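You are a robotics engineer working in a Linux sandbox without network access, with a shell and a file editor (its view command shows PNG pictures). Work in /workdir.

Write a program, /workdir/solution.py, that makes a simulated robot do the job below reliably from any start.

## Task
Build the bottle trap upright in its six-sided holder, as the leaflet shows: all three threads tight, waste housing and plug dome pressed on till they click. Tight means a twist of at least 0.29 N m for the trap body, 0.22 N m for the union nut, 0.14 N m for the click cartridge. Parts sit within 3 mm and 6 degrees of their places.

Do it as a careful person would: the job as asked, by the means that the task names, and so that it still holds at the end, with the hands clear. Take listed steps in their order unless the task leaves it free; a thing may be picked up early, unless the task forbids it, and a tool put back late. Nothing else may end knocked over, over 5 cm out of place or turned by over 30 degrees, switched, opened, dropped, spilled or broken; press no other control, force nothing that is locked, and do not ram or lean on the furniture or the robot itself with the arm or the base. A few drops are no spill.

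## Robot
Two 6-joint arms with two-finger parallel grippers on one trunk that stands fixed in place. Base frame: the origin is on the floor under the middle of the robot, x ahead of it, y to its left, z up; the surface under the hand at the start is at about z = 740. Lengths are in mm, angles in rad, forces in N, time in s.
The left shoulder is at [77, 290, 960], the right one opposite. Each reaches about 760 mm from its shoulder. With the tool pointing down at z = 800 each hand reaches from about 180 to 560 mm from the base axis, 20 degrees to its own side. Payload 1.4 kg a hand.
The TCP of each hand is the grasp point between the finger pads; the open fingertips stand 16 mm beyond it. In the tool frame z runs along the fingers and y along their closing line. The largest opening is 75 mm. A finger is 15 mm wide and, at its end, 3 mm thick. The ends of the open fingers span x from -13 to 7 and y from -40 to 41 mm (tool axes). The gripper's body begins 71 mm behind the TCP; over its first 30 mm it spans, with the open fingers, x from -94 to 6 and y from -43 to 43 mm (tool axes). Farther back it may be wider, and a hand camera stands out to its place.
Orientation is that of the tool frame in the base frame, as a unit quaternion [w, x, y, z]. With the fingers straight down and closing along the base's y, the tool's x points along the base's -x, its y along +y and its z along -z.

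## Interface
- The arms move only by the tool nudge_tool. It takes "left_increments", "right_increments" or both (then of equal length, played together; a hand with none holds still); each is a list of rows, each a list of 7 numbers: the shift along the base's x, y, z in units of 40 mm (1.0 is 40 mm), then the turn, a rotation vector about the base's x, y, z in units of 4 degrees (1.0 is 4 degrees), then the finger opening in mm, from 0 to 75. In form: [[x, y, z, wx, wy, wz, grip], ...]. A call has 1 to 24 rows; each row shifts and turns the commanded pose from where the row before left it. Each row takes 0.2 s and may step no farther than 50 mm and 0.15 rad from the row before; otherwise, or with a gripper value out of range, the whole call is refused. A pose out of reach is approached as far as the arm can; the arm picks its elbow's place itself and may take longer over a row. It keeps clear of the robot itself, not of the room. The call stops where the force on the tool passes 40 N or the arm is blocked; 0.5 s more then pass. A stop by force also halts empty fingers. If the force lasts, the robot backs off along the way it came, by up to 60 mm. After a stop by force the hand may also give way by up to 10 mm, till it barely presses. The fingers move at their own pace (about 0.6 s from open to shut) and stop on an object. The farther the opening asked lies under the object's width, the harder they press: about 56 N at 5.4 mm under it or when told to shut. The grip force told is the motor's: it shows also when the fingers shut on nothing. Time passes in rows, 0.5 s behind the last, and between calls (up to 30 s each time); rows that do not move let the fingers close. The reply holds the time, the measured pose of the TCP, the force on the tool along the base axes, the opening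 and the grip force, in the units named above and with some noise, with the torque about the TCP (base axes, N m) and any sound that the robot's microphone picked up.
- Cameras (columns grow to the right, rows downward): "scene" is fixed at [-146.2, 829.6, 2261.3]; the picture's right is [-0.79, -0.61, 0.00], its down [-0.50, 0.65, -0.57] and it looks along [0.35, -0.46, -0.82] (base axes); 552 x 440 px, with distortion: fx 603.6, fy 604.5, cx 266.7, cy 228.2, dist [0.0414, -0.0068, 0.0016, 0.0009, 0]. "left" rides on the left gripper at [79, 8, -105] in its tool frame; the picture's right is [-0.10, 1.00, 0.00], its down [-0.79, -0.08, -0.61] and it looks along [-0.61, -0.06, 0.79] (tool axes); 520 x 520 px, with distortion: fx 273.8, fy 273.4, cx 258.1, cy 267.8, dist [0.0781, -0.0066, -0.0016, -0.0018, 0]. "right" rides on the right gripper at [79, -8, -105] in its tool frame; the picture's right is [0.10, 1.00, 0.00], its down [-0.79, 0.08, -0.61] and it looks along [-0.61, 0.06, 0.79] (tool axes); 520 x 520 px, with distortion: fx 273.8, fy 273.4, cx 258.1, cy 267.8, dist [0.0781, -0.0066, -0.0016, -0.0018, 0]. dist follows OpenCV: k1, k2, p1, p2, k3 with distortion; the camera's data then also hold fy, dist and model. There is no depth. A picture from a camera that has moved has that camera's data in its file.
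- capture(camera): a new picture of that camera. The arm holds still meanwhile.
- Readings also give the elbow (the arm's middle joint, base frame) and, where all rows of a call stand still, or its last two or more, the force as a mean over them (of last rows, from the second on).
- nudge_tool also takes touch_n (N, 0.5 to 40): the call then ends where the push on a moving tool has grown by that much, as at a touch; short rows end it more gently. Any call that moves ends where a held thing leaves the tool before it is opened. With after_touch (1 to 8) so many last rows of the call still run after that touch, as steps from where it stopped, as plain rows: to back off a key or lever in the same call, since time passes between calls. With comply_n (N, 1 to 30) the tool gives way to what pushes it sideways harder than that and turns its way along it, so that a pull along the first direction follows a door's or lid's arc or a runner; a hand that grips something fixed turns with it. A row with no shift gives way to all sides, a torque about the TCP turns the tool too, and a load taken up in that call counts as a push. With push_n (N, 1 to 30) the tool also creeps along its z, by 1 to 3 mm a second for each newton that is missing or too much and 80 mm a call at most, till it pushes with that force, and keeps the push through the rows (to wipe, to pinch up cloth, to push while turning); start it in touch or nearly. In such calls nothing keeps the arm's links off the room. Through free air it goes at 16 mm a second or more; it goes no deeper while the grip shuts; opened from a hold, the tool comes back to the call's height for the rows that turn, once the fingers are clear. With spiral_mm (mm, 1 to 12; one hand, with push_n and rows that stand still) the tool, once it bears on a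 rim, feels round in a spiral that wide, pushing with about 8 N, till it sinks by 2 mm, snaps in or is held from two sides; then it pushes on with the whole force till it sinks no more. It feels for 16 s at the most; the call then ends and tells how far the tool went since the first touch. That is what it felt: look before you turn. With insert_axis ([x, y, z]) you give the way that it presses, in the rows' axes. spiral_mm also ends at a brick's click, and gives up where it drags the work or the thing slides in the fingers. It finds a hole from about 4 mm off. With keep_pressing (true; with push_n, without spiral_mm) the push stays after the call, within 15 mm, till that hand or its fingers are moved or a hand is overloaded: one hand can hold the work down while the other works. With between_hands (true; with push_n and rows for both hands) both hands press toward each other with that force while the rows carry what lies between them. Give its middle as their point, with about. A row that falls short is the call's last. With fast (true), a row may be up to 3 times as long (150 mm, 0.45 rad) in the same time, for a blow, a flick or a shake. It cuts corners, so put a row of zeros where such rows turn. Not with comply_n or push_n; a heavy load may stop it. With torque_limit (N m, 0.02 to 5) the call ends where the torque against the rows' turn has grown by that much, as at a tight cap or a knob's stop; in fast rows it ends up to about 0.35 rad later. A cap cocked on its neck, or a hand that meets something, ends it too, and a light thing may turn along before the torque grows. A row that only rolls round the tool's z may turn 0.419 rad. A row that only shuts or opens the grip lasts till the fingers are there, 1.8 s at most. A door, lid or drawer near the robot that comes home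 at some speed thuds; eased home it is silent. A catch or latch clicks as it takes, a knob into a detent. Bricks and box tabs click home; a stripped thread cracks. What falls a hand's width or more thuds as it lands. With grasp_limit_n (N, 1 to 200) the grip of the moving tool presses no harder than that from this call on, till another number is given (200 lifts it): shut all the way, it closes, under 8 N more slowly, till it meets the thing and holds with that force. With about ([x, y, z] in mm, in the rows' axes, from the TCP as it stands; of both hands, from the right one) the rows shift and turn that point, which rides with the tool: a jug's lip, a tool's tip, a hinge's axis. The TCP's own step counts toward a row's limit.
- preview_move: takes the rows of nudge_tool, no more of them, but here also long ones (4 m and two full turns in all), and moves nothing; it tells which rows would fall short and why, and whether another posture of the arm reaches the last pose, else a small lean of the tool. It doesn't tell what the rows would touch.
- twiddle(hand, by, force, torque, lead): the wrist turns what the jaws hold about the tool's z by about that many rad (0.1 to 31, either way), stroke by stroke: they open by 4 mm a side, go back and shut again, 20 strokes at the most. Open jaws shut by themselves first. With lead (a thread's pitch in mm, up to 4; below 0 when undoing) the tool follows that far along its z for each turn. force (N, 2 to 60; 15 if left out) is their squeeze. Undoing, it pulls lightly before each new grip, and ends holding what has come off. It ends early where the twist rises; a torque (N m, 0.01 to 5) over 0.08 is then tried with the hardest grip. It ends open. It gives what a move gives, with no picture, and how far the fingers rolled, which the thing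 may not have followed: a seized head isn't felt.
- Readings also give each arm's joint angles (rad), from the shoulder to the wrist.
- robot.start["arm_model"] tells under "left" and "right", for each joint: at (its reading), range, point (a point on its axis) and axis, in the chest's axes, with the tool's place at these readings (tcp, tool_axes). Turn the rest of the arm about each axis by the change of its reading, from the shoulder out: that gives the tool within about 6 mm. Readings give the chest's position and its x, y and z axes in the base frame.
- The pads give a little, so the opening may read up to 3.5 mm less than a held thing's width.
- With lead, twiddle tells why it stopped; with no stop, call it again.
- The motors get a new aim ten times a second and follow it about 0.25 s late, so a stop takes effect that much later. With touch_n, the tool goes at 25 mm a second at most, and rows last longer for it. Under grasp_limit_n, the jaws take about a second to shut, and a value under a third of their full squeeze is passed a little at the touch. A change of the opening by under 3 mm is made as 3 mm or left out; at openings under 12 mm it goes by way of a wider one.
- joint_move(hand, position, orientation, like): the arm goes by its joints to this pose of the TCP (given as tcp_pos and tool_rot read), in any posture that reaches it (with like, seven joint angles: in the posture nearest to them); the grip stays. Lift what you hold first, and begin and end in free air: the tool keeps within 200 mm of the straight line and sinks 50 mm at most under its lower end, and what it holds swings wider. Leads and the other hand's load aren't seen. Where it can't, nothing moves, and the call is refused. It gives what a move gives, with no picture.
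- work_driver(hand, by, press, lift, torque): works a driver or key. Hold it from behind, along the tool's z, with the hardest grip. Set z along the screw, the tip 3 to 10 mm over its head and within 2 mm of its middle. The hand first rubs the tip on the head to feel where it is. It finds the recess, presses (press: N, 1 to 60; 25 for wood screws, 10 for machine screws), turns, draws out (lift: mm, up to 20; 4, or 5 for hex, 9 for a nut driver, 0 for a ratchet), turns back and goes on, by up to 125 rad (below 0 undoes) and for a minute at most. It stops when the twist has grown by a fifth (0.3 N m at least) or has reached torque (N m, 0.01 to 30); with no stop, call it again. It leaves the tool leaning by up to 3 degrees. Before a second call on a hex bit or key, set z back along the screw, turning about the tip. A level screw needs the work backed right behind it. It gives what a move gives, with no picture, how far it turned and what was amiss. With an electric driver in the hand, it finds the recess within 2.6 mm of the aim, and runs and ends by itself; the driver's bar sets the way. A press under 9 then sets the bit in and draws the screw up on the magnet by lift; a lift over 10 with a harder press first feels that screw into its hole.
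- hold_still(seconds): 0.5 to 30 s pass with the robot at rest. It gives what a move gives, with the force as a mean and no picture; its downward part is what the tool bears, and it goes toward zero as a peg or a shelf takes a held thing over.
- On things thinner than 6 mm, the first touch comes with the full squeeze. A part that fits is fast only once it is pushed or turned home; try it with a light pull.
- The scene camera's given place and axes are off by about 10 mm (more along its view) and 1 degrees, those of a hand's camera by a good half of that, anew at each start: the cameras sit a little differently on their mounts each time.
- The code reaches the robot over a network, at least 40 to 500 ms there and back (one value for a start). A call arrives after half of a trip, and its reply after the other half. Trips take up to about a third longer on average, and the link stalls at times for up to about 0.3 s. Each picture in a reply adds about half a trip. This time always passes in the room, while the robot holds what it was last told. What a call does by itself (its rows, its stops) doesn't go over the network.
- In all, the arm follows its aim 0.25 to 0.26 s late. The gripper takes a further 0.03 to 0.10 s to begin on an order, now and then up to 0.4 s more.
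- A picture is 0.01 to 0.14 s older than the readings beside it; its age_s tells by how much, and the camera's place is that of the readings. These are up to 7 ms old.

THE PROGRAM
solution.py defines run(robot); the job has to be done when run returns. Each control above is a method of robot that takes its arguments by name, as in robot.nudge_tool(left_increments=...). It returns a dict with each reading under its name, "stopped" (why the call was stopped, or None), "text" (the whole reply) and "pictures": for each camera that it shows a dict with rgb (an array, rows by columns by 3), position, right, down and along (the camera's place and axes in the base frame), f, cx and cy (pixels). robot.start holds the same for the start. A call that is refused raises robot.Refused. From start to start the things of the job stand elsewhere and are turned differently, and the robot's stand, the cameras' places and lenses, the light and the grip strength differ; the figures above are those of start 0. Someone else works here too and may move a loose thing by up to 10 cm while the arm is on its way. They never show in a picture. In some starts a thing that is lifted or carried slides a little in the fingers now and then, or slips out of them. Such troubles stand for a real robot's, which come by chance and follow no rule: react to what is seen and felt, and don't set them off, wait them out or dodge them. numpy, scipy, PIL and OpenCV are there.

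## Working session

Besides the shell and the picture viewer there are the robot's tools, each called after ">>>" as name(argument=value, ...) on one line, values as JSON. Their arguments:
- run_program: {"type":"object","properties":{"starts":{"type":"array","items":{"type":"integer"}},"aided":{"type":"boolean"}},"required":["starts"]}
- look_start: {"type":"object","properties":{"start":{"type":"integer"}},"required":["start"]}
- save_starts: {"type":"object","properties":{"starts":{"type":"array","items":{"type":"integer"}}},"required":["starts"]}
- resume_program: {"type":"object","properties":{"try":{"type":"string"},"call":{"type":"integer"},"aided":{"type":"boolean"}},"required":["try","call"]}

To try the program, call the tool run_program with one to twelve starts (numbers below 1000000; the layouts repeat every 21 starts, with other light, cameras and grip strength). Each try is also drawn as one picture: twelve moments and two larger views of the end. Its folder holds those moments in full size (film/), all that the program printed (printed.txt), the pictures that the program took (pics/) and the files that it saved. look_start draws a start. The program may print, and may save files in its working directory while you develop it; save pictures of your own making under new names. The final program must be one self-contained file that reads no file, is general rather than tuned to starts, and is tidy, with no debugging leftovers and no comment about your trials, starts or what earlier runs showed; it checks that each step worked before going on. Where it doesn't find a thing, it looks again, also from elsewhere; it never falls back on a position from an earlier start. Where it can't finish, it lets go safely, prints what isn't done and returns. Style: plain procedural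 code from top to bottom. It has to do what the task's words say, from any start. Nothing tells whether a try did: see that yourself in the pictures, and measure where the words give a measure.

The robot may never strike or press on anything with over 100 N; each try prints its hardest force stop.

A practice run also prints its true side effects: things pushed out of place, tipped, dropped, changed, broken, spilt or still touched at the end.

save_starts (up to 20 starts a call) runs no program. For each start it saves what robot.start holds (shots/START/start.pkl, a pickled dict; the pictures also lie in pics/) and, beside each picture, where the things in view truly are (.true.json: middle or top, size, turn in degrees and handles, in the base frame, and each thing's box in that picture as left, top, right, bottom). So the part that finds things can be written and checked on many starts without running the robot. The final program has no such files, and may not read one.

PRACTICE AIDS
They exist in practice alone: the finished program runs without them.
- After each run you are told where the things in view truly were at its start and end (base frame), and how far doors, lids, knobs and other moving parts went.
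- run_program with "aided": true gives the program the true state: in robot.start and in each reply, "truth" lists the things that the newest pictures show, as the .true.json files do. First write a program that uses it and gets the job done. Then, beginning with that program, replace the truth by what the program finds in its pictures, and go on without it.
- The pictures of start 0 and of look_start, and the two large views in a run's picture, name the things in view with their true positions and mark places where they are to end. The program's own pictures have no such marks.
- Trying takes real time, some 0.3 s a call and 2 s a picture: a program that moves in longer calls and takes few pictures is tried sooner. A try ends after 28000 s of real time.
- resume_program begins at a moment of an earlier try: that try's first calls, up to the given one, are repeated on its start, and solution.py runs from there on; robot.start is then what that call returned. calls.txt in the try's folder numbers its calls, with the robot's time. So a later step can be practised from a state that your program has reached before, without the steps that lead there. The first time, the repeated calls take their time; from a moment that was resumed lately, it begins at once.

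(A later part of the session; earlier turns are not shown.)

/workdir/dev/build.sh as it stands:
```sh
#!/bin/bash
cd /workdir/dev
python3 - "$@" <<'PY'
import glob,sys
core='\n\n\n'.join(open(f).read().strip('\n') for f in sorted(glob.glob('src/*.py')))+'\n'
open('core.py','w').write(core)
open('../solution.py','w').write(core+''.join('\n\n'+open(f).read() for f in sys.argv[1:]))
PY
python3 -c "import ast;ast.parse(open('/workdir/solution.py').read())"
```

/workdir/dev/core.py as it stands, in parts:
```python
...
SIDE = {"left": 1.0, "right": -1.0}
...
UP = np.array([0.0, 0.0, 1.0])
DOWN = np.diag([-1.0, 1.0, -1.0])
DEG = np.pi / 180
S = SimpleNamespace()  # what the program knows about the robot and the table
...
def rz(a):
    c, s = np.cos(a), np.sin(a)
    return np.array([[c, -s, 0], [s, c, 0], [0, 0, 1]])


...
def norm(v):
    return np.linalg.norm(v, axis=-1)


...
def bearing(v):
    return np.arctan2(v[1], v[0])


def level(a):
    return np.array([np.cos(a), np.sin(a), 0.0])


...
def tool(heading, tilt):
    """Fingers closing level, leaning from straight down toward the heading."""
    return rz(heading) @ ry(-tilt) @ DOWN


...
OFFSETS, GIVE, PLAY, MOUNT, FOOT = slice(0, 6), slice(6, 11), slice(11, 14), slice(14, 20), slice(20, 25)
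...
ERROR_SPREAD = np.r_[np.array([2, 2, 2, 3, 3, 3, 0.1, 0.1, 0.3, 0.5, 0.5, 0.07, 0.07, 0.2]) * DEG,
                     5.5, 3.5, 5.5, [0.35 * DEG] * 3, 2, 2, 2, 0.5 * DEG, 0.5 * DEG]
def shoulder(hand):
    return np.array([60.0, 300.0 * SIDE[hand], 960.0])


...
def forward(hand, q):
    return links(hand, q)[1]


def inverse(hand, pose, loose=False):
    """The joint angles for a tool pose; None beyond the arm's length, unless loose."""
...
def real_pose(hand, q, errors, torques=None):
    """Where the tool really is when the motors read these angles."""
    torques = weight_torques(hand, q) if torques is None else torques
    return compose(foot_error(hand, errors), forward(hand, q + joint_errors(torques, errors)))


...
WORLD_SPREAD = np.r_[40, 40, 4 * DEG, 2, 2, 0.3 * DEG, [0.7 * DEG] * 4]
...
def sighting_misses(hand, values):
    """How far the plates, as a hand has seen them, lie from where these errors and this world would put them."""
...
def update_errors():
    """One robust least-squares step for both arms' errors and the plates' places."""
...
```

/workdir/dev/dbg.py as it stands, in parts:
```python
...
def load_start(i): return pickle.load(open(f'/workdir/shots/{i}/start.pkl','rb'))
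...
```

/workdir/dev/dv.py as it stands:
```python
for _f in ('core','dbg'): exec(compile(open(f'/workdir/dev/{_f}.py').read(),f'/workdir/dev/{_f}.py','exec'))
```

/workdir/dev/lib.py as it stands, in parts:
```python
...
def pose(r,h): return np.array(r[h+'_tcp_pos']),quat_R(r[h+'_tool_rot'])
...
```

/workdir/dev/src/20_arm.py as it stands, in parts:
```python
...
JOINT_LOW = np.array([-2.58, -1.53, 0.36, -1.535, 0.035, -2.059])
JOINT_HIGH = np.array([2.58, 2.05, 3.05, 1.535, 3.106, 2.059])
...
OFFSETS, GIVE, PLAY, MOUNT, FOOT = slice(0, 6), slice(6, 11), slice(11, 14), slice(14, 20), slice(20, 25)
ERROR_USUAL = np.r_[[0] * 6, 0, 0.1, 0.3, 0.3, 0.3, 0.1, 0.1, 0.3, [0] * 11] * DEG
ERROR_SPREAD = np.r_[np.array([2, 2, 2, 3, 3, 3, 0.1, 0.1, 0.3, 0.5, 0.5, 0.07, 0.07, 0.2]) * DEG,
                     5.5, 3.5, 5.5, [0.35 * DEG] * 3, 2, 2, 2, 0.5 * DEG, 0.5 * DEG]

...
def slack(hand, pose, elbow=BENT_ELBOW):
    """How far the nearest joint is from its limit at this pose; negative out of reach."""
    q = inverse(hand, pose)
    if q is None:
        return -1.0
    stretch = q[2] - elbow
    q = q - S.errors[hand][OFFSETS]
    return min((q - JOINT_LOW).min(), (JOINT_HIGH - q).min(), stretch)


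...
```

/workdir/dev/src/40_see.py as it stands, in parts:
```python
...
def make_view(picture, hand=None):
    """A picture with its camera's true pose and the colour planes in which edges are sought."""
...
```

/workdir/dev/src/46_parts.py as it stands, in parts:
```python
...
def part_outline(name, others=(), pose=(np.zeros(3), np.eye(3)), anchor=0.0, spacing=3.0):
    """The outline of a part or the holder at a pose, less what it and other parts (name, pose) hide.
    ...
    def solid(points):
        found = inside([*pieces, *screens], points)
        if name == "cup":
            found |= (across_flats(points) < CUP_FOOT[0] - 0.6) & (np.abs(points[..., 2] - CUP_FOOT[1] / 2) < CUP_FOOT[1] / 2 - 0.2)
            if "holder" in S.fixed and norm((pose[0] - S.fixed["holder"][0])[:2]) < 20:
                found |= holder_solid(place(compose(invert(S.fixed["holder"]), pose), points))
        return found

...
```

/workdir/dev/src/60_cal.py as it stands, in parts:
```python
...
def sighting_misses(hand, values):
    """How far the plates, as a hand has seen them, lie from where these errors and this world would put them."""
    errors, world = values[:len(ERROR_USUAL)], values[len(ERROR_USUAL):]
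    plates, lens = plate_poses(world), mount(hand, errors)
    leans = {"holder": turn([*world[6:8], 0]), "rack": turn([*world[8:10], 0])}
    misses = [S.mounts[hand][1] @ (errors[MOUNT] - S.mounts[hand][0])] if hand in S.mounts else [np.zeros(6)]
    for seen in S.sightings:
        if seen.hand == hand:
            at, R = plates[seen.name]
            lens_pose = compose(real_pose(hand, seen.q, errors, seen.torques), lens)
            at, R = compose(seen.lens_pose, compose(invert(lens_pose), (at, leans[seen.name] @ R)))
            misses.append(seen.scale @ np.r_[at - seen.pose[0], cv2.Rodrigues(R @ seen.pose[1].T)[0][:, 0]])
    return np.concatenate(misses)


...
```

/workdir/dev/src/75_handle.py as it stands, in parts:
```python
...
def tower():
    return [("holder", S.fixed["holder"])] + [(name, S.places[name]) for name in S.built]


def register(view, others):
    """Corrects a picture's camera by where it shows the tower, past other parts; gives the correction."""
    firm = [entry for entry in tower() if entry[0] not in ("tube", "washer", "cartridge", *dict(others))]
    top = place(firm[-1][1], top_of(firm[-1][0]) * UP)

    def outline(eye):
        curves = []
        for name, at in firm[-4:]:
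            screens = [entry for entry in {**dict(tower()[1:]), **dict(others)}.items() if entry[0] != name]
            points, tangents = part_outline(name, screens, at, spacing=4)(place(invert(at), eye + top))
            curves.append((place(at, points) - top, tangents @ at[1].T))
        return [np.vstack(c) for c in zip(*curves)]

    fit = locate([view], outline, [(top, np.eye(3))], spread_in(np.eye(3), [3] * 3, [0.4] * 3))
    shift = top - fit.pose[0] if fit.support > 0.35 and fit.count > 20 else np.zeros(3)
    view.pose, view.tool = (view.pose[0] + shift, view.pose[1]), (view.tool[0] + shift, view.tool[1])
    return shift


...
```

>>> run_program(starts=[1,4,8,14,15,18], aided=true)

```text
start 1: the program ran to its end; ended at 184 s after 104 calls; force stops 0; side effects: bt cup is still touched; picture: runs/043_start1/film.png
truly, at the start (base frame, mm): trap cup middle [553.0, 189.0, 769.0], turned -149.0 degrees; cup seal middle [465.0, -167.0, 756.0], turned -90.0 degrees; dip tube middle [597.0, 370.0, 790.0], turned 178.0 degrees; cone washer middle [469.0, -237.0, 758.0], turned -91.0 degrees; basin gasket middle [352.0, -49.0, 744.0], turned 95.0 degrees; waste strainer middle [397.0, 38.0, 751.0], turned -173.0 degrees; trap body middle [317.0, 142.0, 766.0], turned 79.0 degrees; union nut middle [507.0, 373.0, 752.0], turned 146.0 degrees; waste housing middle [463.0, 271.0, 764.0], turned -91.0 degrees; click cartridge middle [644.0, -232.0, 751.0], turned 151.0 degrees; plug dome middle [672.0, -414.0, 751.0], turned 20.0 degrees
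truly, at the end (base frame, mm): trap cup middle [519.0, -1.0, 808.0], turned -150.0 degrees; cup seal middle [465.0, -167.0, 756.0], turned -90.0 degrees; dip tube middle [597.0, 370.0, 790.0], turned 178.0 degrees; cone washer middle [469.0, -237.0, 758.0], turned -91.0 degrees; basin gasket middle [352.0, -49.0, 744.0], turned 95.0 degrees; waste strainer middle [397.0, 38.0, 751.0], turned -173.0 degrees; trap body middle [317.0, 142.0, 766.0], turned 79.0 degrees; union nut middle [507.0, 373.0, 752.0], turned 146.0 degrees; waste housing middle [463.0, 271.0, 764.0], turned -91.0 degrees; click cartridge middle [644.0, -232.0, 751.0], turned 151.0 degrees; plug dome middle [672.0, -414.0, 751.0], turned 20.0 degrees; leaflet middle [755.0, 76.0, 873.0], turned -85.0 degrees
slid_guesses(pose, views[0].tool, (0, -5, 5)), 0, [(mate, lower.pose)],
                         spread_in(views[0].tool[1], [5, 2, 5], [1, 3, 1]))
  File "solution.py", line 1983, in g
    try: r=f(*a,**k)
           ~^^^^^^^^
  File "solution.py", line 1487, in see_in_tower
    outline = part_outline(name, screens, guesses[0], anchor)
  File "solution.py", line 746, in part_outline
    screens = [piece for other, at in others for piece in shifted(PARTS[other].pieces, compose(invert(pose), at))]
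                                                                  ~~~~~^^^^^^^
KeyError: 'holder'

start 4: the program ran to its end; ended at 225 s after 107 calls; force stops 0; side effects: bt cup is still touched; picture: runs/043_start4/film.png
truly, at the start (base frame, mm): trap cup middle [582.0, 220.0, 769.0], turned -92.0 degrees; cup seal middle [465.0, -67.0, 756.0], turned -90.0 degrees; dip tube middle [535.0, 350.0, 790.0], turned 80.0 degrees; cone washer middle [461.0, -156.0, 758.0], turned -90.0 degrees; basin gasket middle [565.0, -330.0, 744.0], turned -114.0 degrees; waste strainer middle [386.0, 62.0, 751.0], turned -11.0 degrees; trap body middle [376.0, 333.0, 766.0], turned -132.0 degrees; union nut middle [645.0, 116.0, 752.0], turned 27.0 degrees; waste housing middle [482.0, 447.0, 764.0], turned -172.0 degrees; click cartridge middle [638.0, -213.0, 751.0], turned 82.0 degrees; plug dome middle [599.0, -86.0, 751.0], turned -59.0 degrees
truly, at the end (base frame, mm): trap cup middle [518.0, 98.0, 807.0], turned -90.0 degrees; cup seal middle [465.0, -67.0, 756.0], turned -90.0 degrees; dip tube middle [535.0, 350.0, 790.0], turned 80.0 degrees; waste strainer middle [386.0, 62.0, 751.0], turned -11.0 degrees; trap body middle [376.0, 333.0, 766.0], turned -132.0 degrees; union nut middle [645.0, 116.0, 752.0], turned 27.0 degrees; waste housing middle [482.0, 447.0, 764.0], turned -172.0 degrees; click cartridge middle [638.0, -213.0, 751.0], turned 82.0 degrees; plug dome middle [599.0, -86.0, 751.0], turned -59.0 degrees; leaflet middle [814.0, 61.0, 873.0], turned -91.0 degrees
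slid_guesses(pose, views[0].tool, (0, -5, 5)), 0, [(mate, lower.pose)],
                         spread_in(views[0].tool[1], [5, 2, 5], [1, 3, 1]))
  File "solution.py", line 1983, in g
    try: r=f(*a,**k)
           ~^^^^^^^^
  File "solution.py", line 1487, in see_in_tower
    outline = part_outline(name, screens, guesses[0], anchor)
  File "solution.py", line 746, in part_outline
    screens = [piece for other, at in others for piece in shifted(PARTS[other].pieces, compose(invert(pose), at))]
                                                                  ~~~~~^^^^^^^
KeyError: 'holder'

start 8: the program ran to its end; ended at 206 s after 112 calls; force stops 0; side effects: bt cup is still touched; picture: runs/043_start8/film.png
truly, at the start (base frame, mm): trap cup middle [455.0, 152.0, 769.0], turned 176.0 degrees; cup seal middle [465.0, -267.0, 756.0], turned -90.0 degrees; dip tube middle [610.0, 33.0, 790.0], turned 149.0 degrees; cone washer middle [465.0, -335.0, 758.0], turned -90.0 degrees; basin gasket middle [626.0, -143.0, 744.0], turned 111.0 degrees; waste strainer middle [579.0, -257.0, 751.0], turned 128.0 degrees; trap body middle [329.0, 227.0, 766.0], turned -176.0 degrees; union nut middle [332.0, -91.0, 752.0], turned 150.0 degrees; waste housing middle [646.0, 179.0, 764.0], turned 34.0 degrees; click cartridge middle [341.0, -212.0, 751.0], turned 105.0 degrees; plug dome middle [376.0, -508.0, 751.0], turned 77.0 degrees
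truly, at the end (base frame, mm): trap cup middle [519.0, -99.0, 809.0], turned 150.0 degrees; cup seal middle [465.0, -267.0, 756.0], turned -90.0 degrees; dip tube middle [610.0, 33.0, 790.0], turned 149.0 degrees; cone washer middle [465.0, -335.0, 758.0], turned -90.0 degrees; basin gasket middle [626.0, -143.0, 744.0], turned 111.0 degrees; waste strainer middle [579.0, -257.0, 751.0], turned 128.0 degrees; trap body middle [329.0, 227.0, 766.0], turned -176.0 degrees; union nut middle [332.0, -91.0, 752.0], turned 150.0 degrees; waste housing middle [646.0, 179.0, 764.0], turned 34.0 degrees; click cartridge middle [341.0, -212.0, 751.0], turned 105.0 degrees; plug dome middle [376.0, -508.0, 751.0], turned 77.0 degrees; leaflet middle [803.0, -120.0, 873.0], turned -97.0 degrees
slid_guesses(pose, views[0].tool, (0, -5, 5)), 0, [(mate, lower.pose)],
                         spread_in(views[0].tool[1], [5, 2, 5], [1, 3, 1]))
  File "solution.py", line 1983, in g
    try: r=f(*a,**k)
           ~^^^^^^^^
  File "solution.py", line 1487, in see_in_tower
    outline = part_outline(name, screens, guesses[0], anchor)
  File "solution.py", line 746, in part_outline
    screens = [piece for other, at in others for piece in shifted(PARTS[other].pieces, compose(invert(pose), at))]
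                                                                  ~~~~~^^^^^^^
KeyError: 'holder'

start 14: the program ran to its end; ended at 217 s after 109 calls; force stops 0; side effects: bt cup is still touched; picture: runs/043_start14/film.png
truly, at the start (base frame, mm): trap cup middle [359.0, 132.0, 769.0], turned -26.0 degrees; cup seal middle [462.0, -61.0, 756.0], turned -92.0 degrees; dip tube middle [460.0, 485.0, 790.0], turned -129.0 degrees; cone washer middle [465.0, -135.0, 758.0], turned -90.0 degrees; basin gasket middle [669.0, -235.0, 744.0], turned 137.0 degrees; waste strainer middle [583.0, -170.0, 751.0], turned 90.0 degrees; trap body middle [520.0, 277.0, 766.0], turned 152.0 degrees; union nut middle [654.0, 381.0, 752.0], turned -98.0 degrees; waste housing middle [544.0, 430.0, 764.0], turned 10.0 degrees; click cartridge middle [435.0, -354.0, 751.0], turned -174.0 degrees; plug dome middle [326.0, -179.0, 751.0], turned 114.0 degrees
truly, at the end (base frame, mm): trap cup middle [519.0, 100.0, 809.0], turned -30.0 degrees; cup seal middle [462.0, -61.0, 756.0], turned -92.0 degrees; dip tube middle [460.0, 485.0, 790.0], turned -129.0 degrees; cone washer middle [465.0, -135.0, 758.0], turned -90.0 degrees; basin gasket middle [669.0, -235.0, 744.0], turned 137.0 degrees; waste strainer middle [583.0, -170.0, 751.0], turned 90.0 degrees; trap body middle [520.0, 277.0, 766.0], turned 152.0 degrees; union nut middle [654.0, 381.0, 752.0], turned -98.0 degrees; waste housing middle [544.0, 430.0, 764.0], turned 10.0 degrees; plug dome middle [326.0, -179.0, 751.0], turned 114.0 degrees; leaflet middle [808.0, 54.0, 873.0], turned -82.0 degrees
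slid_guesses(pose, views[0].tool, (0, -5, 5)), 0, [(mate, lower.pose)],
                         spread_in(views[0].tool[1], [5, 2, 5], [1, 3, 1]))
  File "solution.py", line 1983, in g
    try: r=f(*a,**k)
           ~^^^^^^^^
  File "solution.py", line 1487, in see_in_tower
    outline = part_outline(name, screens, guesses[0], anchor)
  File "solution.py", line 746, in part_outline
    screens = [piece for other, at in others for piece in shifted(PARTS[other].pieces, compose(invert(pose), at))]
                                                                  ~~~~~^^^^^^^
KeyError: 'holder'

start 15: the program ran to its end; ended at 154 s after 91 calls; force stops 0; side effects: none; picture: runs/043_start15/film.png
truly, at the start (base frame, mm): trap cup middle [501.0, 322.0, 769.0], turned 36.0 degrees; cup seal middle [467.0, -69.0, 756.0], turned -91.0 degrees; dip tube middle [410.0, 530.0, 790.0], turned -35.0 degrees; cone washer middle [461.0, -156.0, 758.0], turned -91.0 degrees; basin gasket middle [605.0, -370.0, 744.0], turned 109.0 degrees; waste strainer middle [661.0, -137.0, 751.0], turned -71.0 degrees; trap body middle [301.0, 142.0, 766.0], turned 86.0 degrees; union nut middle [401.0, 58.0, 752.0], turned -139.0 degrees; waste housing middle [586.0, 233.0, 764.0], turned -177.0 degrees; click cartridge middle [584.0, 21.0, 751.0], turned -152.0 degrees; plug dome middle [373.0, -339.0, 751.0], turned 124.0 degrees
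truly, at the end (base frame, mm): trap cup middle [501.0, 322.0, 769.0], turned 36.0 degrees; cup seal middle [467.0, -69.0, 756.0], turned -91.0 degrees; cone washer middle [461.0, -156.0, 758.0], turned -91.0 degrees; basin gasket middle [605.0, -370.0, 744.0], turned 109.0 degrees; waste strainer middle [661.0, -137.0, 751.0], turned -71.0 degrees; trap body middle [301.0, 142.0, 766.0], turned 86.0 degrees; union nut middle [401.0, 58.0, 752.0], turned -139.0 degrees; waste housing middle [586.0, 233.0, 764.0], turned -177.0 degrees; click cartridge middle [584.0, 21.0, 751.0], turned -152.0 degrees; plug dome middle [373.0, -339.0, 751.0], turned 124.0 degrees; leaflet middle [787.0, 206.0, 873.0], turned -99.0 degrees
Stopped: the cartridge is out of reach. Not done: cup, seal, body, tube, washer, nut, housing, gasket, strainer, cartridge, dome

start 18: the program ran to its end; ended at 202 s after 108 calls; force stops 0; side effects: bt cup is still touched; picture: runs/043_start18/film.png
truly, at the start (base frame, mm): trap cup middle [498.0, 173.0, 769.0], turned 74.0 degrees; cup seal middle [465.0, -267.0, 756.0], turned -90.0 degrees; dip tube middle [438.0, 327.0, 790.0], turned -125.0 degrees; cone washer middle [465.0, -343.0, 758.0], turned -93.0 degrees; basin gasket middle [378.0, -383.0, 744.0], turned -154.0 degrees; waste strainer middle [620.0, -433.0, 751.0], turned -120.0 degrees; trap body middle [389.0, 166.0, 766.0], turned 91.0 degrees; union nut middle [546.0, 53.0, 752.0], turned -64.0 degrees; waste housing middle [592.0, 291.0, 764.0], turned 80.0 degrees; click cartridge middle [636.0, -319.0, 751.0], turned 142.0 degrees; plug dome middle [584.0, -235.0, 751.0], turned 31.0 degrees
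truly, at the end (base frame, mm): trap cup middle [519.0, -100.0, 808.0], turned 31.0 degrees; cup seal middle [465.0, -267.0, 756.0], turned -90.0 degrees; dip tube middle [438.0, 327.0, 790.0], turned -125.0 degrees; cone washer middle [465.0, -343.0, 758.0], turned -93.0 degrees; basin gasket middle [378.0, -383.0, 744.0], turned -154.0 degrees; waste strainer middle [620.0, -433.0, 751.0], turned -120.0 degrees; trap body middle [389.0, 166.0, 766.0], turned 91.0 degrees; union nut middle [546.0, 53.0, 752.0], turned -64.0 degrees; waste housing middle [592.0, 291.0, 764.0], turned 80.0 degrees; click cartridge middle [636.0, -319.0, 751.0], turned 142.0 degrees; plug dome middle [584.0, -235.0, 751.0], turned 31.0 degrees; leaflet middle [758.0, -28.0, 873.0], turned -94.0 degrees
slid_guesses(pose, views[0].tool, (0, -5, 5)), 0, [(mate, lower.pose)],
                         spread_in(views[0].tool[1], [5, 2, 5], [1, 3, 1]))
  File "solution.py", line 1983, in g
    try: r=f(*a,**k)
           ~^^^^^^^^
  File "solution.py", line 1487, in see_in_tower
    outline = part_outline(name, screens, guesses[0], anchor)
  File "solution.py", line 746, in part_outline
    screens = [piece for other, at in others for piece in shifted(PARTS[other].pieces, compose(invert(pose), at))]
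                                                                  ~~~~~^^^^^^^
KeyError: 'holder'
```

```bash
cd /workdir/dev && sed -i 's/\*\*dict(others)}.items() if entry\[0\] != name\]\n    outline = part_outline(name, screens, guesses/XX/' src/75_handle.py && python3 - <<'EOF'
def sub(f,a,b):
    s=open(f).read(); assert s.count(a)==1,(f,a,s.count(a)); open(f,'w').write(s.replace(a,b))
sub('src/75_handle.py','''    screens = [entry for entry in {**dict(tower()[1:]), **dict(others)}.items() if entry[0] != name]
    outline = part_outline(name, screens, guesses[0], anchor)''','''    outline = part_outline(name, screens(name, others), guesses[0], anchor)''')
sub('src/75_handle.py','''            screens = [entry for entry in {**dict(tower()[1:]), **dict(others)}.items() if entry[0] != name]
            points, tangents = part_outline(name, screens, at,''','''            points, tangents = part_outline(name, screens(name, others), at,''')
sub('src/75_handle.py','''def register(view, others):''','''def screens(name, others):
    """The parts at the tower that may hide some of the named one."""
    return [entry for entry in dict(tower() + list(others)).items() if entry[0] not in (name, "holder")]


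def register(view, others):''')
sub('src/46_parts.py','''    screens = [piece for''','''    covers = [piece for''')
sub('src/46_parts.py','[*pieces, *screens]','[*pieces, *covers]')
EOF
for s in 1 4 15; do cut -c1-260 ../runs/043_start$s/log.txt | grep -v '^ \|^Trace'; cut -c1-330 ../runs/043_start$s/log.txt | grep '^ *[0-9]' | head -24; done
```

```text
KeyError: 'holder'

  86   found 40 missing [] cup 0.82[551. 190. 769.] seal 0.64[ 469. -166.  753.] body 0.76[314. 133. 768.] tube 0.60[595. 372. 788.] washer 0.55[ 467. -236.  756.] nut 0.65[502. 374. 750.] housing 0.74[460. 271. 762.] gasket 0.71[351. -49. 744.] strainer 0.58[395.  38. 751.] cartridge 0.52[ 649. -229.  748.] dome 0.59[ 677. -416
  86  holder [520.7   -0.44 740.  ] 0.6378190238335284 leaflet [661.63  68.75 739.78] T[cup [553.0, 189.0] yaw -149.0 tilt 0 z [740.0, 798.0]] T[seal [465.0, -167.0] yaw -90.0 tilt 0 z [754.0, 758.0]] T[body [317.0, 142.0] yaw 79.0 tilt 92 z [725.0, 806.0]] T[tube [597.0, 370.0] yaw 178.0 tilt 0 z [740.0, 840.0]] T[washer [469.0
  86  ===== clear_cartridge t134 cpu40
  86  ===== build_in cup t134 cpu40
  86   direct cup 90 0.98
  86   take cup left 0 [330.  30.] q2 1.59
  88    resting cup 14 0.70/219 [-0.1 -0.3 -0.5] [-0.1  0.   0.8] T[cup [553.0, 189.0] yaw -149.0 tilt 0 z [740.0, 798.0]]
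  93    resting cup 4 0.69/220 [0.2 0.1 0.4] [-0.2  0.1 -0.3] T[cup [553.0, 189.0] yaw -149.0 tilt 0 z [740.0, 798.0]]
  99    held cup 0.62/222 [0.2 0.  0.3] [-0.  0.  0.] gap 55.3 T[cup [539.0, 196.0] yaw -149.0 tilt 0 z [789.0, 848.0]]
  99   taken True gap 55.3
  99   ===== put_in cup left t176 cpu41
 102    watch True right [ 465. -106.  808.]
 104    reg l [ 0.2 -1.6 -1. ] 0.68/113
 104    reg r [ 1.5 -2.1 -0.3] 0.50/154
 104    see holder 0.56(0.49)/267 moved [ 0.1 -0.  -0.1] at [ 0.1 -0.  18.9] lean [0.1 0.3] 
 104  Traceback (most recent call last):
 104  END t184 cpu42
KeyError: 'holder'

  85   found 40 missing [] cup 0.60[575. 220. 769.] seal 0.67[459. -66. 756.] body 0.72[376. 340. 766.] tube 0.47[529. 350. 790.] washer 0.66[ 454. -156.  760.] nut 0.44[637. 115. 752.] housing 0.69[477. 447. 763.] gasket 0.51[ 561. -329.  743.] strainer 0.49[379.  63. 751.] cartridge 0.51[ 632. -216.  750.] dome 0.49[593. -85. 
  85  holder [513.77  99.17 740.  ] -0.17268785838183273 leaflet [711.91  61.48 739.69] T[cup [582.0, 220.0] yaw -92.0 tilt 0 z [740.0, 798.0]] T[seal [465.0, -67.0] yaw -90.0 tilt 0 z [754.0, 758.0]] T[body [376.0, 333.0] yaw -132.0 tilt 92 z [725.0, 806.0]] T[tube [535.0, 350.0] yaw 80.0 tilt 0 z [740.0, 840.0]] T[washer [461.
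  85  ===== clear_cartridge t163 cpu40
  85  ===== build_in cup t163 cpu40
  85   direct cup 59 0.99
  85   take cup left 0 [345.  30.] q2 1.50
  87    resting cup 14 0.68/219 [ 0.4  1.5 -0.4] [0.  0.  0.6] T[cup [582.0, 220.0] yaw -92.0 tilt 0 z [740.0, 798.0]]
  95    resting cup 4 0.60/221 [ 0.3 -0.  -0.4] [ 0.1  0.2 -0.4] T[cup [582.0, 220.0] yaw -92.0 tilt 0 z [740.0, 798.0]]
 102    held cup 0.58/216 [ 0.4 -0.   0.1] [-0.   0.1 -0. ] gap 53.8 T[cup [567.0, 225.0] yaw -91.0 tilt 0 z [788.0, 847.0]]
 102   taken True gap 53.8
 102   ===== put_in cup left t215 cpu41
 105    watch True right [448.  -6. 812.]
 107    reg l [ 0.  -0.6  0.1] 0.59/139
 107    reg r [ 1.2 -0.9 -0.5] 0.51/154
 107    see holder 0.56(0.53)/293 moved [-0. -0.  0.] at [-0. -0. 19.] lean [ 0. -0.] 
 107  Traceback (most recent call last):
 107  END t224 cpu42
  91   found 40 missing [] cup 0.54[511. 322. 766.] seal 0.93[464. -82. 754.] body 0.49[307. 129. 764.] tube 0.55[431. 518. 788.] washer 0.62[ 455. -169.  756.] nut 0.47[413.  55. 752.] housing 0.55[595. 215. 764.] gasket 0.57[ 591. -392.  745.] strainer 0.73[ 656. -158.  751.] cartridge 0.46[595.  18. 747.] dome 0.62[ 359. -350
  91  holder [523.61  82.97 740.  ] -2.3051510414988052 leaflet [705.41 221.98 740.07] T[cup [501.0, 322.0] yaw 36.0 tilt 0 z [740.0, 798.0]] T[seal [467.0, -69.0] yaw -91.0 tilt 0 z [754.0, 758.0]] T[body [301.0, 142.0] yaw 86.0 tilt 92 z [725.0, 806.0]] T[tube [410.0, 530.0] yaw -35.0 tilt 0 z [740.0, 840.0]] T[washer [461.0, 
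  91  ===== clear_cartridge t153 cpu40
  91  END t153 cpu40
```

```bash
cd /workdir/dev && cat > lr.py <<'EOF'
exec(open('dv.py').read())
import glob, json, time
SHORT={'trap cup':'cup','cup seal':'seal','trap body':'body','dip tube':'tube','cone washer':'washer','union nut':'nut','waste housing':'housing','basin gasket':'gasket','waste strainer':'strainer','click cartridge':'cartridge','plug dome':'dome'}
H={**{k:(520,100,0) for k in (2,4,9,10,11,14,15,19)},7:(520,50,0),**{k:(520,0,0) for k in (0,1,12,17)},6:(520,-50,0),8:(520,-100,0),18:(520,-100,0),5:(520,-300,0),13:(570,-150,0),**{k:(514.2,-228.6,-45) for k in (3,16,20)}}
def rdir(run): return glob.glob(f'/workdir/runs/{run}')[0]
def load(run,n=None):
    d=rdir(run); fs=sorted(glob.glob(d+'/state_*.pkl'),key=lambda f:int(f.split('_')[-1][:-4]))
    f=fs[0] if n is None else fs[-1] if n<0 else d+'/state_%d.pkl'%n
    st,T,more=pickle.load(open(f,'rb')); vars(S).clear(); vars(S).update(st); return T,more
def pics(run,lo=1,hi=99999,gap=75.):
    views=[]; S.gap={h:gap for h in SIDE}
    for f in sorted(glob.glob(rdir(run)+'/pics/*.png'),key=lambda f:int(f.split('/')[-1].split('_')[0])):
        k=int(f.split('/')[-1].split('_')[0]); cam=f[:-4].split('_')[-1]
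        if lo<=k<=hi and cam in SIDE:
            j=json.load(open(f[:-4]+'.json')); j['rgb']=cv2.imread(f)[...,::-1].copy(); views.append(make_view(j,cam)); views[-1].k=k
    return views
EOF
ls ../runs/043_start15/pics | head -8; head -5 ../runs/043_start15/calls.txt | cut -c1-200; python3 - <<'EOF'
import os; os.chdir('/workdir/dev'); exec(open('lr.py').read())
for s in (15,4,1,8,14,18):
    T,m=load(f'043_start{s}')
    print(s,'holder',S.fixed['holder'][0],bearing(S.fixed['holder'][1][:,0])/DEG,H[s],S.world[3:])
    for h in SIDE:
        e=S.errors[h]; print(' ',h,e[:6]/DEG,e[GIVE]/DEG,e[PLAY]/DEG,e[FOOT][:3],e[FOOT][3:]/DEG)
        r=sighting_misses(h,np.r_[e,S.world]).reshape(-1,6); print('   ',norm(r).round(0).astype(int))
EOF
```

```text
000_left.json
000_left.png
000_right.json
000_right.png
000_scene.json
000_scene.png
003_scene.json
003_scene.png
1 2.0 s nudge_tool
2 4.2 s nudge_tool
3 4.4 s capture
4 8.0 s nudge_tool
5 8.2 s capture
15 holder [523.61  82.97 740.  ] -2.3051510414988052 (520, 100, 0) [-0.32 -0.03  0.   -0.01 -0.   -0.   -0.  ]
  left [ 1.95 -0.09  0.86 -3.89 -0.68  0.26] [0.04 0.04 0.3  0.56 0.31] [0.04 0.1  0.32] [-0.53  3.77  2.87] [-0.28 -0.7 ]
    [1 3 4 2 2 3 2 1 1 1 1 2 1 3 4 2 1 1 2 3 2 1 1 1 1 1 1]
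  right [-2.52  0.    0.07  3.22 -1.76  4.8 ] [ 0.03 -0.04  0.37  0.72  0.26] [0.1  0.14 0.17] [ 0.54 -3.7   0.11] [-0.8  -0.47]
    [2 1 2 1 2 1 1 3 1 4 4 1 1 1 2 1 3 4 3 2 1 3 1 1 1 1 1]
4 holder [513.77  99.17 740.  ] -0.17268785838183273 (520, 100, 0) [-0.01 -0.35  0.   -0.    0.   -0.    0.  ]
  left [ 1.14  0.32 -0.01  1.03  3.59  1.62] [0.03 0.02 0.33 0.62 0.22] [0.17 0.08 0.06] [-0.1  -1.23  0.56] [-0.26 -0.42]
    [1 2 1 1 1 1 3 3 2 1 1 2 1 1 1 1 1 1 1 1 5 1 1 1 2 2]
  right [0.14 0.61 0.23 1.   1.08 1.93] [0.03 0.04 0.27 0.81 0.27] [0.1  0.07 0.2 ] [0.14 1.27 2.72] [-0.35 -0.89]
    [1 1 1 1 1 3 1 1 2 1 1 1 1 3 2 1 1 2 3 2 2 1 1 3 1 1 1 2 1]
1 holder [520.7   -0.44 740.  ] 0.6378190238335284 (520, 0, 0) [-0.17  0.01  0.   -0.    0.   -0.   -0.  ]
  left [-0.82  0.5  -0.69  0.01 -0.71 -1.23] [0.02 0.21 0.04 0.84 0.27] [0.1  0.08 0.21] [ 0.13 -4.26  0.62] [-0.08 -0.69]
    [0 1 1 1 2 2 2 4 2 2 4 2 1 1 1 2 2 3 1 1 1 2 2 1 2]
  right [ 0.    0.18 -0.24 -0.78 -0.1  -6.96] [ 0.05 -0.    0.31  0.59  0.23] [0.18 0.11 0.07] [-0.09  4.24  2.12] [-0.32 -0.42]
    [1 2 2 1 2 1 3 1 1 2 3 1 2 2 2 1 1 5 1 1 1 4 1 1 3 3 3 1]
8 holder [513.95 -91.33 740.  ] 0.8746087315852635 (520, -100, 0) [-0.4  -0.51 -0.   -0.    0.   -0.01  0.  ]
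  left [-0.63  0.28  0.44  2.4   0.74 -0.28] [ 0.04 -0.02  0.43  0.72  0.23] [0.1  0.09 0.08] [ 0.13  2.36 -0.07] [ 0.11 -0.4 ]
    [1 1 1 2 1 1 1 1 2 1 2 1 2 1 3 2 1 2 1 1 1 1 1 1 1 2 2 2]
  right [ 0.31  0.42 -0.11  0.29 -2.11  4.29] [0.03 0.02 0.23 0.44 0.26] [0.12 0.12 0.17] [-0.13 -2.39  1.66] [-0.26 -0.42]
    [1 1 1 1 3 1 2 1 1 1 2 1 1 3 1 1 1 1 1 1 1 3 2 2 1]
14 holder [522.16 108.84 740.  ] 1.224743551183641 (520, 100, 0) [-0.58 -0.05  0.   -0.    0.   -0.    0.  ]
  left [-1.22  0.55  0.48  0.15 -0.14  4.75] [ 0.03 -0.06  0.42  0.51  0.3 ] [0.08 0.05 0.32] [0.11 3.16 1.08] [ 0.04 -0.62]
    [1 1 1 4 3 1 1 3 2 1 1 1 1 2 3 2 1 1 1 1 1 2 2 1]
  right [ 0.74  0.5  -0.43 -2.56 -1.87  1.98] [0.04 0.07 0.24 0.18 0.26] [0.04 0.22 0.16] [-0.13 -3.13  2.67] [-0.4  -1.05]
    [1 1 2 4 1 1 1 1 1 1 1 1 3 1 1 1 1 1 1 1 5 2 3 3 1 2 1 3]
18 holder [ 513.02 -118.08  740.  ] -1.87720239196079 (520, -100, 0) [-0.4  -0.66  0.   -0.    0.   -0.    0.  ]
  left [ 2.2  -0.68  0.43 -2.12  1.48  6.68] [0.04 0.02 0.29 0.49 0.31] [0.09 0.11 0.33] [-0.47  0.3   0.23] [-0.13  0.02]
    [0 1 1 1 1 1 1 0 1 2 1 1 1 0 1 4 1 1 1 0 1 1 1 2 1 1]
  right [-2.24  0.69  0.32  2.95 -0.6  -3.32] [ 0.02 -0.03  0.4   0.59  0.27] [0.13 0.1  0.22] [ 0.52 -0.28  1.21] [-0.39 -0.54]
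    [1 2 1 1 2 2 1 0 1 1 0 3 2 1 2 2 3 3 2 1 1 1 1 1 1 2]
```

```bash
cd /workdir/dev && export OMP_NUM_THREADS=1 && cat > c1.py <<'EOF'
exec(open('lr.py').read())
ERROR_SPREAD[FOOT.start:FOOT.start+3]=15; WORLD_SPREAD[:3]=[0.3,0.3,0.05*DEG]
out=[]
for run in [f'03[78]_start{i}' for i in range(21)]:
    T,m=load(run); i=int(run.split('start')[1])
    S.sightings=[s for s in S.sightings if s.q[2]>0.9]
    S.first_guess=(np.array([*H[i][:2],740.]),rz(H[i][2]*DEG)); S.world*=0
    for _ in range(8): update_errors()
    for h in SIDE:
        e=S.errors[h]; r=sighting_misses(h,np.r_[e,S.world]).reshape(-1,6)
        print(i,h[0],len(r),'%.1f'%np.sqrt((r**2).sum(1).mean()),e[:6]/DEG,e[FOOT][:3],e[FOOT][3:]/DEG,e[GIVE]/DEG); out.append((i,h,e.copy()))
pickle.dump(out,open('c1.pkl','wb'))
EOF
python3 c1.py; python3 - <<'EOF'
import os; os.chdir('/workdir/dev'); exec(open('lr.py').read())
for i in (15,18,14):
    st=load_start(i)
    for h in SIDE: print(i,h,forward(h,np.array(st[h+'_joint angles'])[[0,1,3,4,5,6]])[0]-st[h+'_tcp_pos'], st[h+'_tcp_pos'])
EOF
```

```text
0 l 19 1.3 [ 0.27 -0.31 -0.37  2.24  0.95  0.15] [13.24 -1.11  2.  ] [ 0.2  -0.15] [0.06 0.19 0.3  0.63 0.26]
0 r 21 1.6 [-0.74  0.07  0.32  2.58 -1.04 -1.65] [16.16  4.46  3.88] [-0.47 -0.28] [0.03 0.12 0.28 0.89 0.26]
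1 l 21 1.6 [-0.19  0.12  1.26 -0.61 -0.69 -1.34] [ 5.43 -0.39  6.17] [-0.03 -0.21] [ 0.04 -0.02  0.34  0.35  0.28]
1 r 23 2.8 [-0.69  0.3   0.03 -0.45 -0.18 -6.99] [-1.73 10.13  3.63] [-0.3  -0.22] [ 0.05 -0.09  0.15  0.46  0.26]
2 l 21 2.1 [ 0.76  0.16 -0.16  1.66  2.4  -4.45] [ 8.41 -3.21  0.68] [ 0.01 -0.23] [0.04 0.03 0.48 0.4  0.29]
2 r 29 1.8 [0.43 0.14 1.24 1.38 1.1  2.54] [10.62 -0.15  5.36] [-0.26 -0.28] [ 0.05 -0.12  0.41  0.19  0.2 ]
3 l 13 1.2 [0.84 2.1  0.1  1.55 2.99 1.23] [17.39 -3.43  9.81] [-0.03 -0.65] [-0.02  0.04  0.31  0.02  0.27]
3 r 26 1.7 [ 0.66  0.09  0.32 -1.4   2.19 -2.46] [3.62 0.72 4.15] [ 0.28 -0.29] [0.03 0.06 0.26 1.2  0.3 ]
4 l 22 1.5 [ 1.1   0.08 -0.05  1.27  3.61  1.66] [ 7.67 -1.84  3.16] [-0.16 -0.05] [0.04 0.03 0.36 0.48 0.27]
4 r 26 1.7 [0.3  0.17 0.4  0.78 1.05 2.06] [9.73 0.82 6.2 ] [-0.34 -0.4 ] [0.04 0.09 0.22 0.73 0.26]
5 l 16 4.4 [  1.14  -0.23   6.32 -13.83   1.67   0.13] [-19.85  -0.92  25.61] [-0.4  -0.11] [0.08 0.08 0.27 0.69 0.3 ]
5 r 25 1.5 [ 0.07 -0.18 -0.28  2.8   0.33 -2.59] [14.3   4.12 -0.36] [-0.22  0.09] [0.02 0.14 0.17 0.51 0.29]
6 l 21 2.1 [-0.66  0.19  0.61 -2.02 -2.05 -0.72] [-4.7   1.43  3.79] [ 0.08 -0.58] [0.04 0.02 0.23 0.67 0.3 ]
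6 r 21 1.5 [ 0.63 -0.26 -0.55  1.79  2.68  0.93] [9.57 3.54 2.99] [-0.14  0.33] [0.04 0.12 0.17 0.41 0.3 ]
7 l 19 1.5 [-0.29 -0.7   0.54 -4.87 -1.13 -0.57] [-17.08   1.84   3.98] [-0.12  0.15] [ 0.05 -0.02  0.42  0.48  0.28]
7 r 23 1.6 [-0.    0.43 -0.86 -2.01  0.46  0.54] [-9.01  2.01  5.46] [-0.31 -0.23] [0.03 0.11 0.23 0.37 0.29]
8 l 21 2.2 [ 0.19  1.02 -1.07  2.67  0.83 -0.14] [11.25  1.5   1.79] [ 0.19 -0.21] [0.   0.12 0.35 0.48 0.29]
8 r 23 1.3 [-0.71  0.25  0.01  0.22 -2.11  4.32] [ 3.93 -2.87  3.42] [-0.35 -0.22] [0.04 0.03 0.23 0.54 0.26]
9 l 23 2.2 [ 0.08 -0.2   0.35 -1.34  0.1  -1.07] [-1.14  0.52  4.57] [-0.28 -0.2 ] [0.05 0.02 0.34 1.25 0.25]
9 r 27 2.1 [ 0.99  0.45  0.5  -3.37  2.73 -0.69] [-9.33  2.79  9.71] [-0.09 -0.29] [ 0.04 -0.01  0.4   0.26  0.26]
10 l 24 1.8 [ 0.4   1.17 -0.12 -1.9   1.69 -0.77] [-3.03 -1.83  5.77] [-0.3  -0.78] [0.02 0.09 0.17 0.61 0.27]
10 r 27 1.9 [ 0.39  0.19  0.4  -0.03  1.21 -2.58] [4.86 3.62 8.04] [-0.19  0.13] [0.03 0.03 0.23 0.95 0.29]
11 l 26 1.8 [-0.43 -0.11 -0.02 -1.83 -1.7  -0.96] [-4.21  1.91  4.08] [-0.09 -0.02] [0.05 0.03 0.34 1.07 0.27]
11 r 24 1.6 [ 0.06  0.59  0.12 -1.24  0.35 -0.95] [-0.35  2.73  6.84] [-0.27 -0.47] [0.03 0.06 0.13 0.85 0.24]
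12 l 23 2.2 [-0.21 -0.72  0.16 -0.39 -1.23 -2.08] [2.45 0.17 0.76] [-0.09  0.08] [0.05 0.07 0.25 0.99 0.26]
12 r 24 2.4 [-0.48  0.11  0.08 -1.39 -1.21 -2.74] [-1.24  2.17  8.3 ] [-0.36 -0.34] [ 0.06  0.14 -0.18  0.17  0.2 ]
13 l 18 1.8 [ 0.04 -0.81 -0.13  0.42  1.33 -2.27] [ 0.87 -3.48 -4.37] [ 0.02 -0.39] [ 0.06 -0.    0.45  0.43  0.32]
13 r 23 3.1 [ 0.04 -0.33  0.51 -6.23  0.17  0.56] [-21.95   0.22   8.87] [-0.51  0.42] [ 0.03 -0.    0.3   0.24  0.24]
14 l 24 1.4 [-0.03  0.7   0.47 -0.09 -0.16  4.69] [4.07 3.76 6.42] [ 0.1  -0.24] [ 0.03 -0.01  0.37  0.5   0.26]
14 r 23 1.4 [-0.38  0.14  0.   -2.61 -1.96  1.98] [-7.23 -3.47  7.29] [-0.35 -0.36] [0.05 0.05 0.32 0.16 0.27]
15 l 22 2.0 [-0.24 -0.06  0.02 -2.97 -0.74  0.38] [-10.85   2.43   3.36] [-0.12 -0.18] [0.04 0.02 0.36 0.45 0.31]
15 r 25 1.4 [ 0.08  0.02  0.11  2.76 -1.63  4.89] [15.29 -7.17  6.35] [-0.43 -0.05] [0.04 0.04 0.46 0.91 0.27]
16 l 13 1.9 [ 0.17  1.5  -1.16 -3.3  -0.19  2.71] [-9.58  1.45  4.11] [ 0.11 -0.46] [-0.02  0.05  0.31  0.33  0.3 ]
16 r 26 2.7 [-0.07  0.34  0.14  1.13 -0.9  -1.99] [13.75 -3.69  2.38] [ 0.06 -0.52] [0.04 0.06 0.4  0.62 0.27]
17 l 19 1.8 [ 0.13 -0.19 -0.11  1.86  0.15 -1.17] [ 9.85  0.15 -1.16] [-0.28 -0.01] [0.03 0.04 0.19 0.66 0.24]
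17 r 24 1.6 [ 0.34  0.66 -0.33 -0.65  1.63 -1.05] [-0.51  3.43  7.41] [-0.26 -0.24] [0.02 0.08 0.21 0.7  0.31]
18 l 17 1.9 [ 0.27 -0.57  0.46 -2.21  1.45  6.59] [-6.51  2.25  1.2 ] [-0.1   0.03] [0.03 0.02 0.27 0.39 0.31]
18 r 24 4.3 [-0.17 -0.04  0.24  3.32 -0.51 -3.22] [16.56  2.62  0.76] [-0.27 -0.22] [0.04 0.02 0.24 0.68 0.26]
19 l 24 1.6 [-0.22 -0.36  0.12 -1.72 -0.53 -3.48] [-3.83 -1.32  1.77] [-0.07 -0.05] [0.04 0.04 0.26 0.55 0.27]
19 r 27 1.4 [-0.61  0.13  0.09 -0.41 -2.6  -1.42] [ 1.57 -0.59  6.12] [-0.44 -0.15] [0.04 0.04 0.28 0.33 0.28]
20 l 14 1.8 [ 0.32 -0.18 -0.15 -1.79  0.32 -0.2 ] [-0.58 -2.04  1.61] [ 0.08 -0.36] [ 0.06 -0.07  0.65  0.22  0.29]
20 r 24 1.4 [-0.18  1.04  0.68 -1.01 -0.64  1.41] [ 6.19 -5.26  4.48] [ 0.27 -1.07] [0.03 0.01 0.32 0.69 0.3 ]
15 left [-0.4  -0.2   0.11] [227.7, 494.3, 1025.1]
15 right [0.34 0.04 0.11] [285.9, -423.0, 992.1]
18 left [ 0.42 -0.08  0.25] [302.5, 140.5, 960.5]
18 right [ 0.2  -0.15  0.09] [270.3, -448.6, 959.3]
14 left [-0.34 -0.15  0.17] [207.6, 512.7, 1000.7]
14 right [ 0.4  -0.28  0.33] [299.1, -399.9, 979.6]
```

```bash
cd /workdir/dev && export OMP_NUM_THREADS=1 && cat > c2.py <<'EOF'
exec(open('lr.py').read())
out=[o for o in pickle.load(open('c1.pkl','rb')) if (o[0],o[1]) not in ((5,'left'),)]
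E=np.array([o[2] for o in out]); sg=np.array([SIDE[o[1]] for o in out])
print('mean',E.mean(0)[:14]/DEG,E.mean(0)[14:17],E.mean(0)[FOOT][:3],E.mean(0)[FOOT][3:]/DEG); print('std',E.std(0)[:14]/DEG,E.std(0)[FOOT][:3],E.std(0)[FOOT][3:]/DEG)
best=[]
for r in (250,300,350,400,450):
  for b in (-40,-20,-10,0,10,20):
    for z in (760,850,950):
      for t in (0,20):
       for hd in (0,1):
        res=[]
        for i,h,e in out:
            a=b*DEG*SIDE[h]; P=(shoulder(h)*[1,1,0]+r*level(a)+z*UP,tool(a*hd,t*DEG)); q=inverse(h,P,True)
            res.append((real_pose(h,q,e)[0]-P[0])*[1,SIDE[h],1])
        res=np.array(res); best.append((norm(res.std(0)),r,b,z,t,hd,res.mean(0),res.std(0)))
for b in sorted(best,key=lambda b:b[0])[:8]: print(b)
EOF
python3 c2.py
```

```text
mean [ 0.06  0.17  0.1  -0.42  0.21 -0.27  0.04  0.04  0.29  0.56  0.27  0.1   0.12  0.22] [ 1.35  0.02 -0.08] [2.29 0.46 4.16] [-0.14 -0.22]
std [0.45 0.58 0.48 2.16 1.51 2.62 0.02 0.06 0.13 0.28 0.03 0.05 0.06 0.08] [9.29 3.13 3.  ] [0.2  0.28]
(np.float64(2.9291830829025822), 450, 0, 850, 0, 0, array([ 2.42,  0.06, -0.05]), array([2.2 , 1.44, 1.29]))
(np.float64(2.9291830829025822), 450, 0, 850, 0, 1, array([ 2.42,  0.06, -0.05]), array([2.2 , 1.44, 1.29]))
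(np.float64(2.9562597763402643), 400, 0, 850, 0, 0, array([2.3 , 0.11, 0.74]), array([2.26, 1.33, 1.36]))
(np.float64(2.9562597763402643), 400, 0, 850, 0, 1, array([2.3 , 0.11, 0.74]), array([2.26, 1.33, 1.36]))
(np.float64(2.958410864997983), 450, 0, 760, 0, 0, array([1.47, 0.22, 0.02]), array([2.26, 1.39, 1.3 ]))
(np.float64(2.958410864997983), 450, 0, 760, 0, 1, array([1.47, 0.22, 0.02]), array([2.26, 1.39, 1.3 ]))
(np.float64(2.9952856309438642), 400, 0, 760, 0, 0, array([1.53, 0.27, 0.87]), array([2.34, 1.24, 1.4 ]))
(np.float64(2.9952856309438642), 400, 0, 760, 0, 1, array([1.53, 0.27, 0.87]), array([2.34, 1.24, 1.4 ]))
```

```bash
cd /workdir/dev && export OMP_NUM_THREADS=1 && python3 - <<'EOF'
def sub(f,a,b):
    s=open(f).read(); assert s.count(a)==1,(f,a,s.count(a)); open(f,'w').write(s.replace(a,b))
sub('src/20_arm.py','''ERROR_USUAL = np.r_[[0] * 6, 0, 0.1, 0.3, 0.3, 0.3, 0.1, 0.1, 0.3, [0] * 11] * DEG
ERROR_SPREAD = np.r_[np.array([2, 2, 2, 3, 3, 3, 0.1, 0.1, 0.3, 0.5, 0.5, 0.07, 0.07, 0.2]) * DEG,
                     5.5, 3.5, 5.5, [0.35 * DEG] * 3, 2, 2, 2, 0.5 * DEG, 0.5 * DEG]''','''ERROR_USUAL = np.r_[[0] * 6, 0.04, 0.05, 0.3, 0.5, 0.27, 0.1, 0.1, 0.25, [0] * 11] * DEG
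ERROR_SPREAD = np.r_[np.array([0.6, 0.6, 0.6, 3, 3, 3, 0.06, 0.1, 0.25, 0.5, 0.3, 0.07, 0.07, 0.15]) * DEG,
                     5.5, 3.5, 5.5, [0.35 * DEG] * 3, 20, 10, 10, 0.3 * DEG, 0.3 * DEG]''')
sub('src/20_arm.py','''    q = inverse(hand, pose)
    if q is None:
        return -1.0
    stretch = q[2] - elbow
    q = q - S.errors[hand][OFFSETS]
    return min((q - JOINT_LOW).min(), (JOINT_HIGH - q).min(), stretch)
''','''    real = inverse(hand, pose)
    q = None if real is None else inverse(hand, (pose[0] - S.errors[hand][FOOT][:3], pose[1]))
    if q is None:
        return -1.0
    q = q - S.errors[hand][OFFSETS]
    return min((q - JOINT_LOW).min(), (JOINT_HIGH - q).min(), real[2] - elbow)
''')
sub('src/60_cal.py','''    misses = [S.mounts[hand][1] @ (errors[MOUNT] - S.mounts[hand][0])] if hand in S.mounts else [np.zeros(6)]
''','''    midway = shoulder(hand) + [430, 0, -160], DOWN  # here the readings tell the tool's place well, whatever its lean
    misses = [(real_pose(hand, inverse(hand, midway), errors)[0] - midway[0]) / 2, np.zeros(3),
              S.mounts[hand][1] @ (errors[MOUNT] - S.mounts[hand][0]) if hand in S.mounts else np.zeros(6)]
''')
EOF
./build.sh xlog.py; cat > c3.py <<'EOF'
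exec(open('lr.py').read()); import sys
for run in [f'03[78]_start{i}' for i in range(21)]+['043_start%d'%i for i in (1,4,8,14,15,18)]:
    T,m=load(run); i=int(run.split('start')[1])
    S.sightings=[s for s in S.sightings if s.q[2]>0.9]; S.errors={h:ERROR_USUAL.copy() for h in SIDE}; S.world*=0
    for _ in range(6): update_errors()
    print(i,(S.fixed['holder'][0][:2]-H[i][:2]).round(1),'%.1f'%(bearing(S.fixed['holder'][1][:,0])/DEG-H[i][2]),*['%.1f'%np.sqrt((sighting_misses(h,np.r_[S.errors[h],S.world]).reshape(-1,6)**2).sum(1).mean()) for h in SIDE],end=' | ')
EOF
python3 c3.py
```

```text
0 [-1.   0.3] 0.2 1.3 1.6 | 1 [-1.6  0.2] 0.1 1.6 2.7 | 2 [-1.2 -1.1] 0.1 2.0 1.8 | 3 [-6.6  2.5] 0.2 1.3 1.7 | 4 [-1.8  0.4] 0.1 1.5 1.7 | 5 [ 0.1 -0.1] -0.0 6.1 1.5 | 6 [-0.8 -1.3] -0.2 2.1 1.5 | 7 [-0.2 -0.8] 0.0 1.5 1.6 | 8 [-1.6 -1.1] 0.1 2.2 1.2 | 9 [-1.1 -1.1] -0.1 2.2 2.0 | 10 [-1.5 -0. ] 0.1 1.8 1.9 | 11 [-1.7 -0.8] -0.1 1.8 1.5 | 12 [-0.7  0.8] 0.2 2.1 2.4 | 13 [-0.7 -0.3] 0.1 1.8 3.1 | 14 [-1.5  0. ] 0.0 1.3 1.4 | 15 [-1. -1.] -0.2 2.0 1.5 | 16 [-6.7  3.4] 0.1 1.8 2.7 | 17 [-1.   0.2] 0.1 1.7 1.6 | 18 [-0.6  0.4] 0.0 1.8 4.2 | 19 [-1.7 -0.5] 0.1 1.5 1.4 | 20 [-6.5  3.3] 0.3 1.8 1.4 | 1 [-1.2 -0.1] 0.1 1.9 2.1 | 4 [-1.4  0.2] 0.0 1.7 1.5 | 8 [-1.4 -0.6] 0.1 1.3 1.4 | 14 [-1.3  0.2] 0.1 1.7 1.7 | 15 [-0.3 -1. ] -0.2 2.0 2.1 | 18 [-0.1  0.6] 0.1 1.3 1.6 | 
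```

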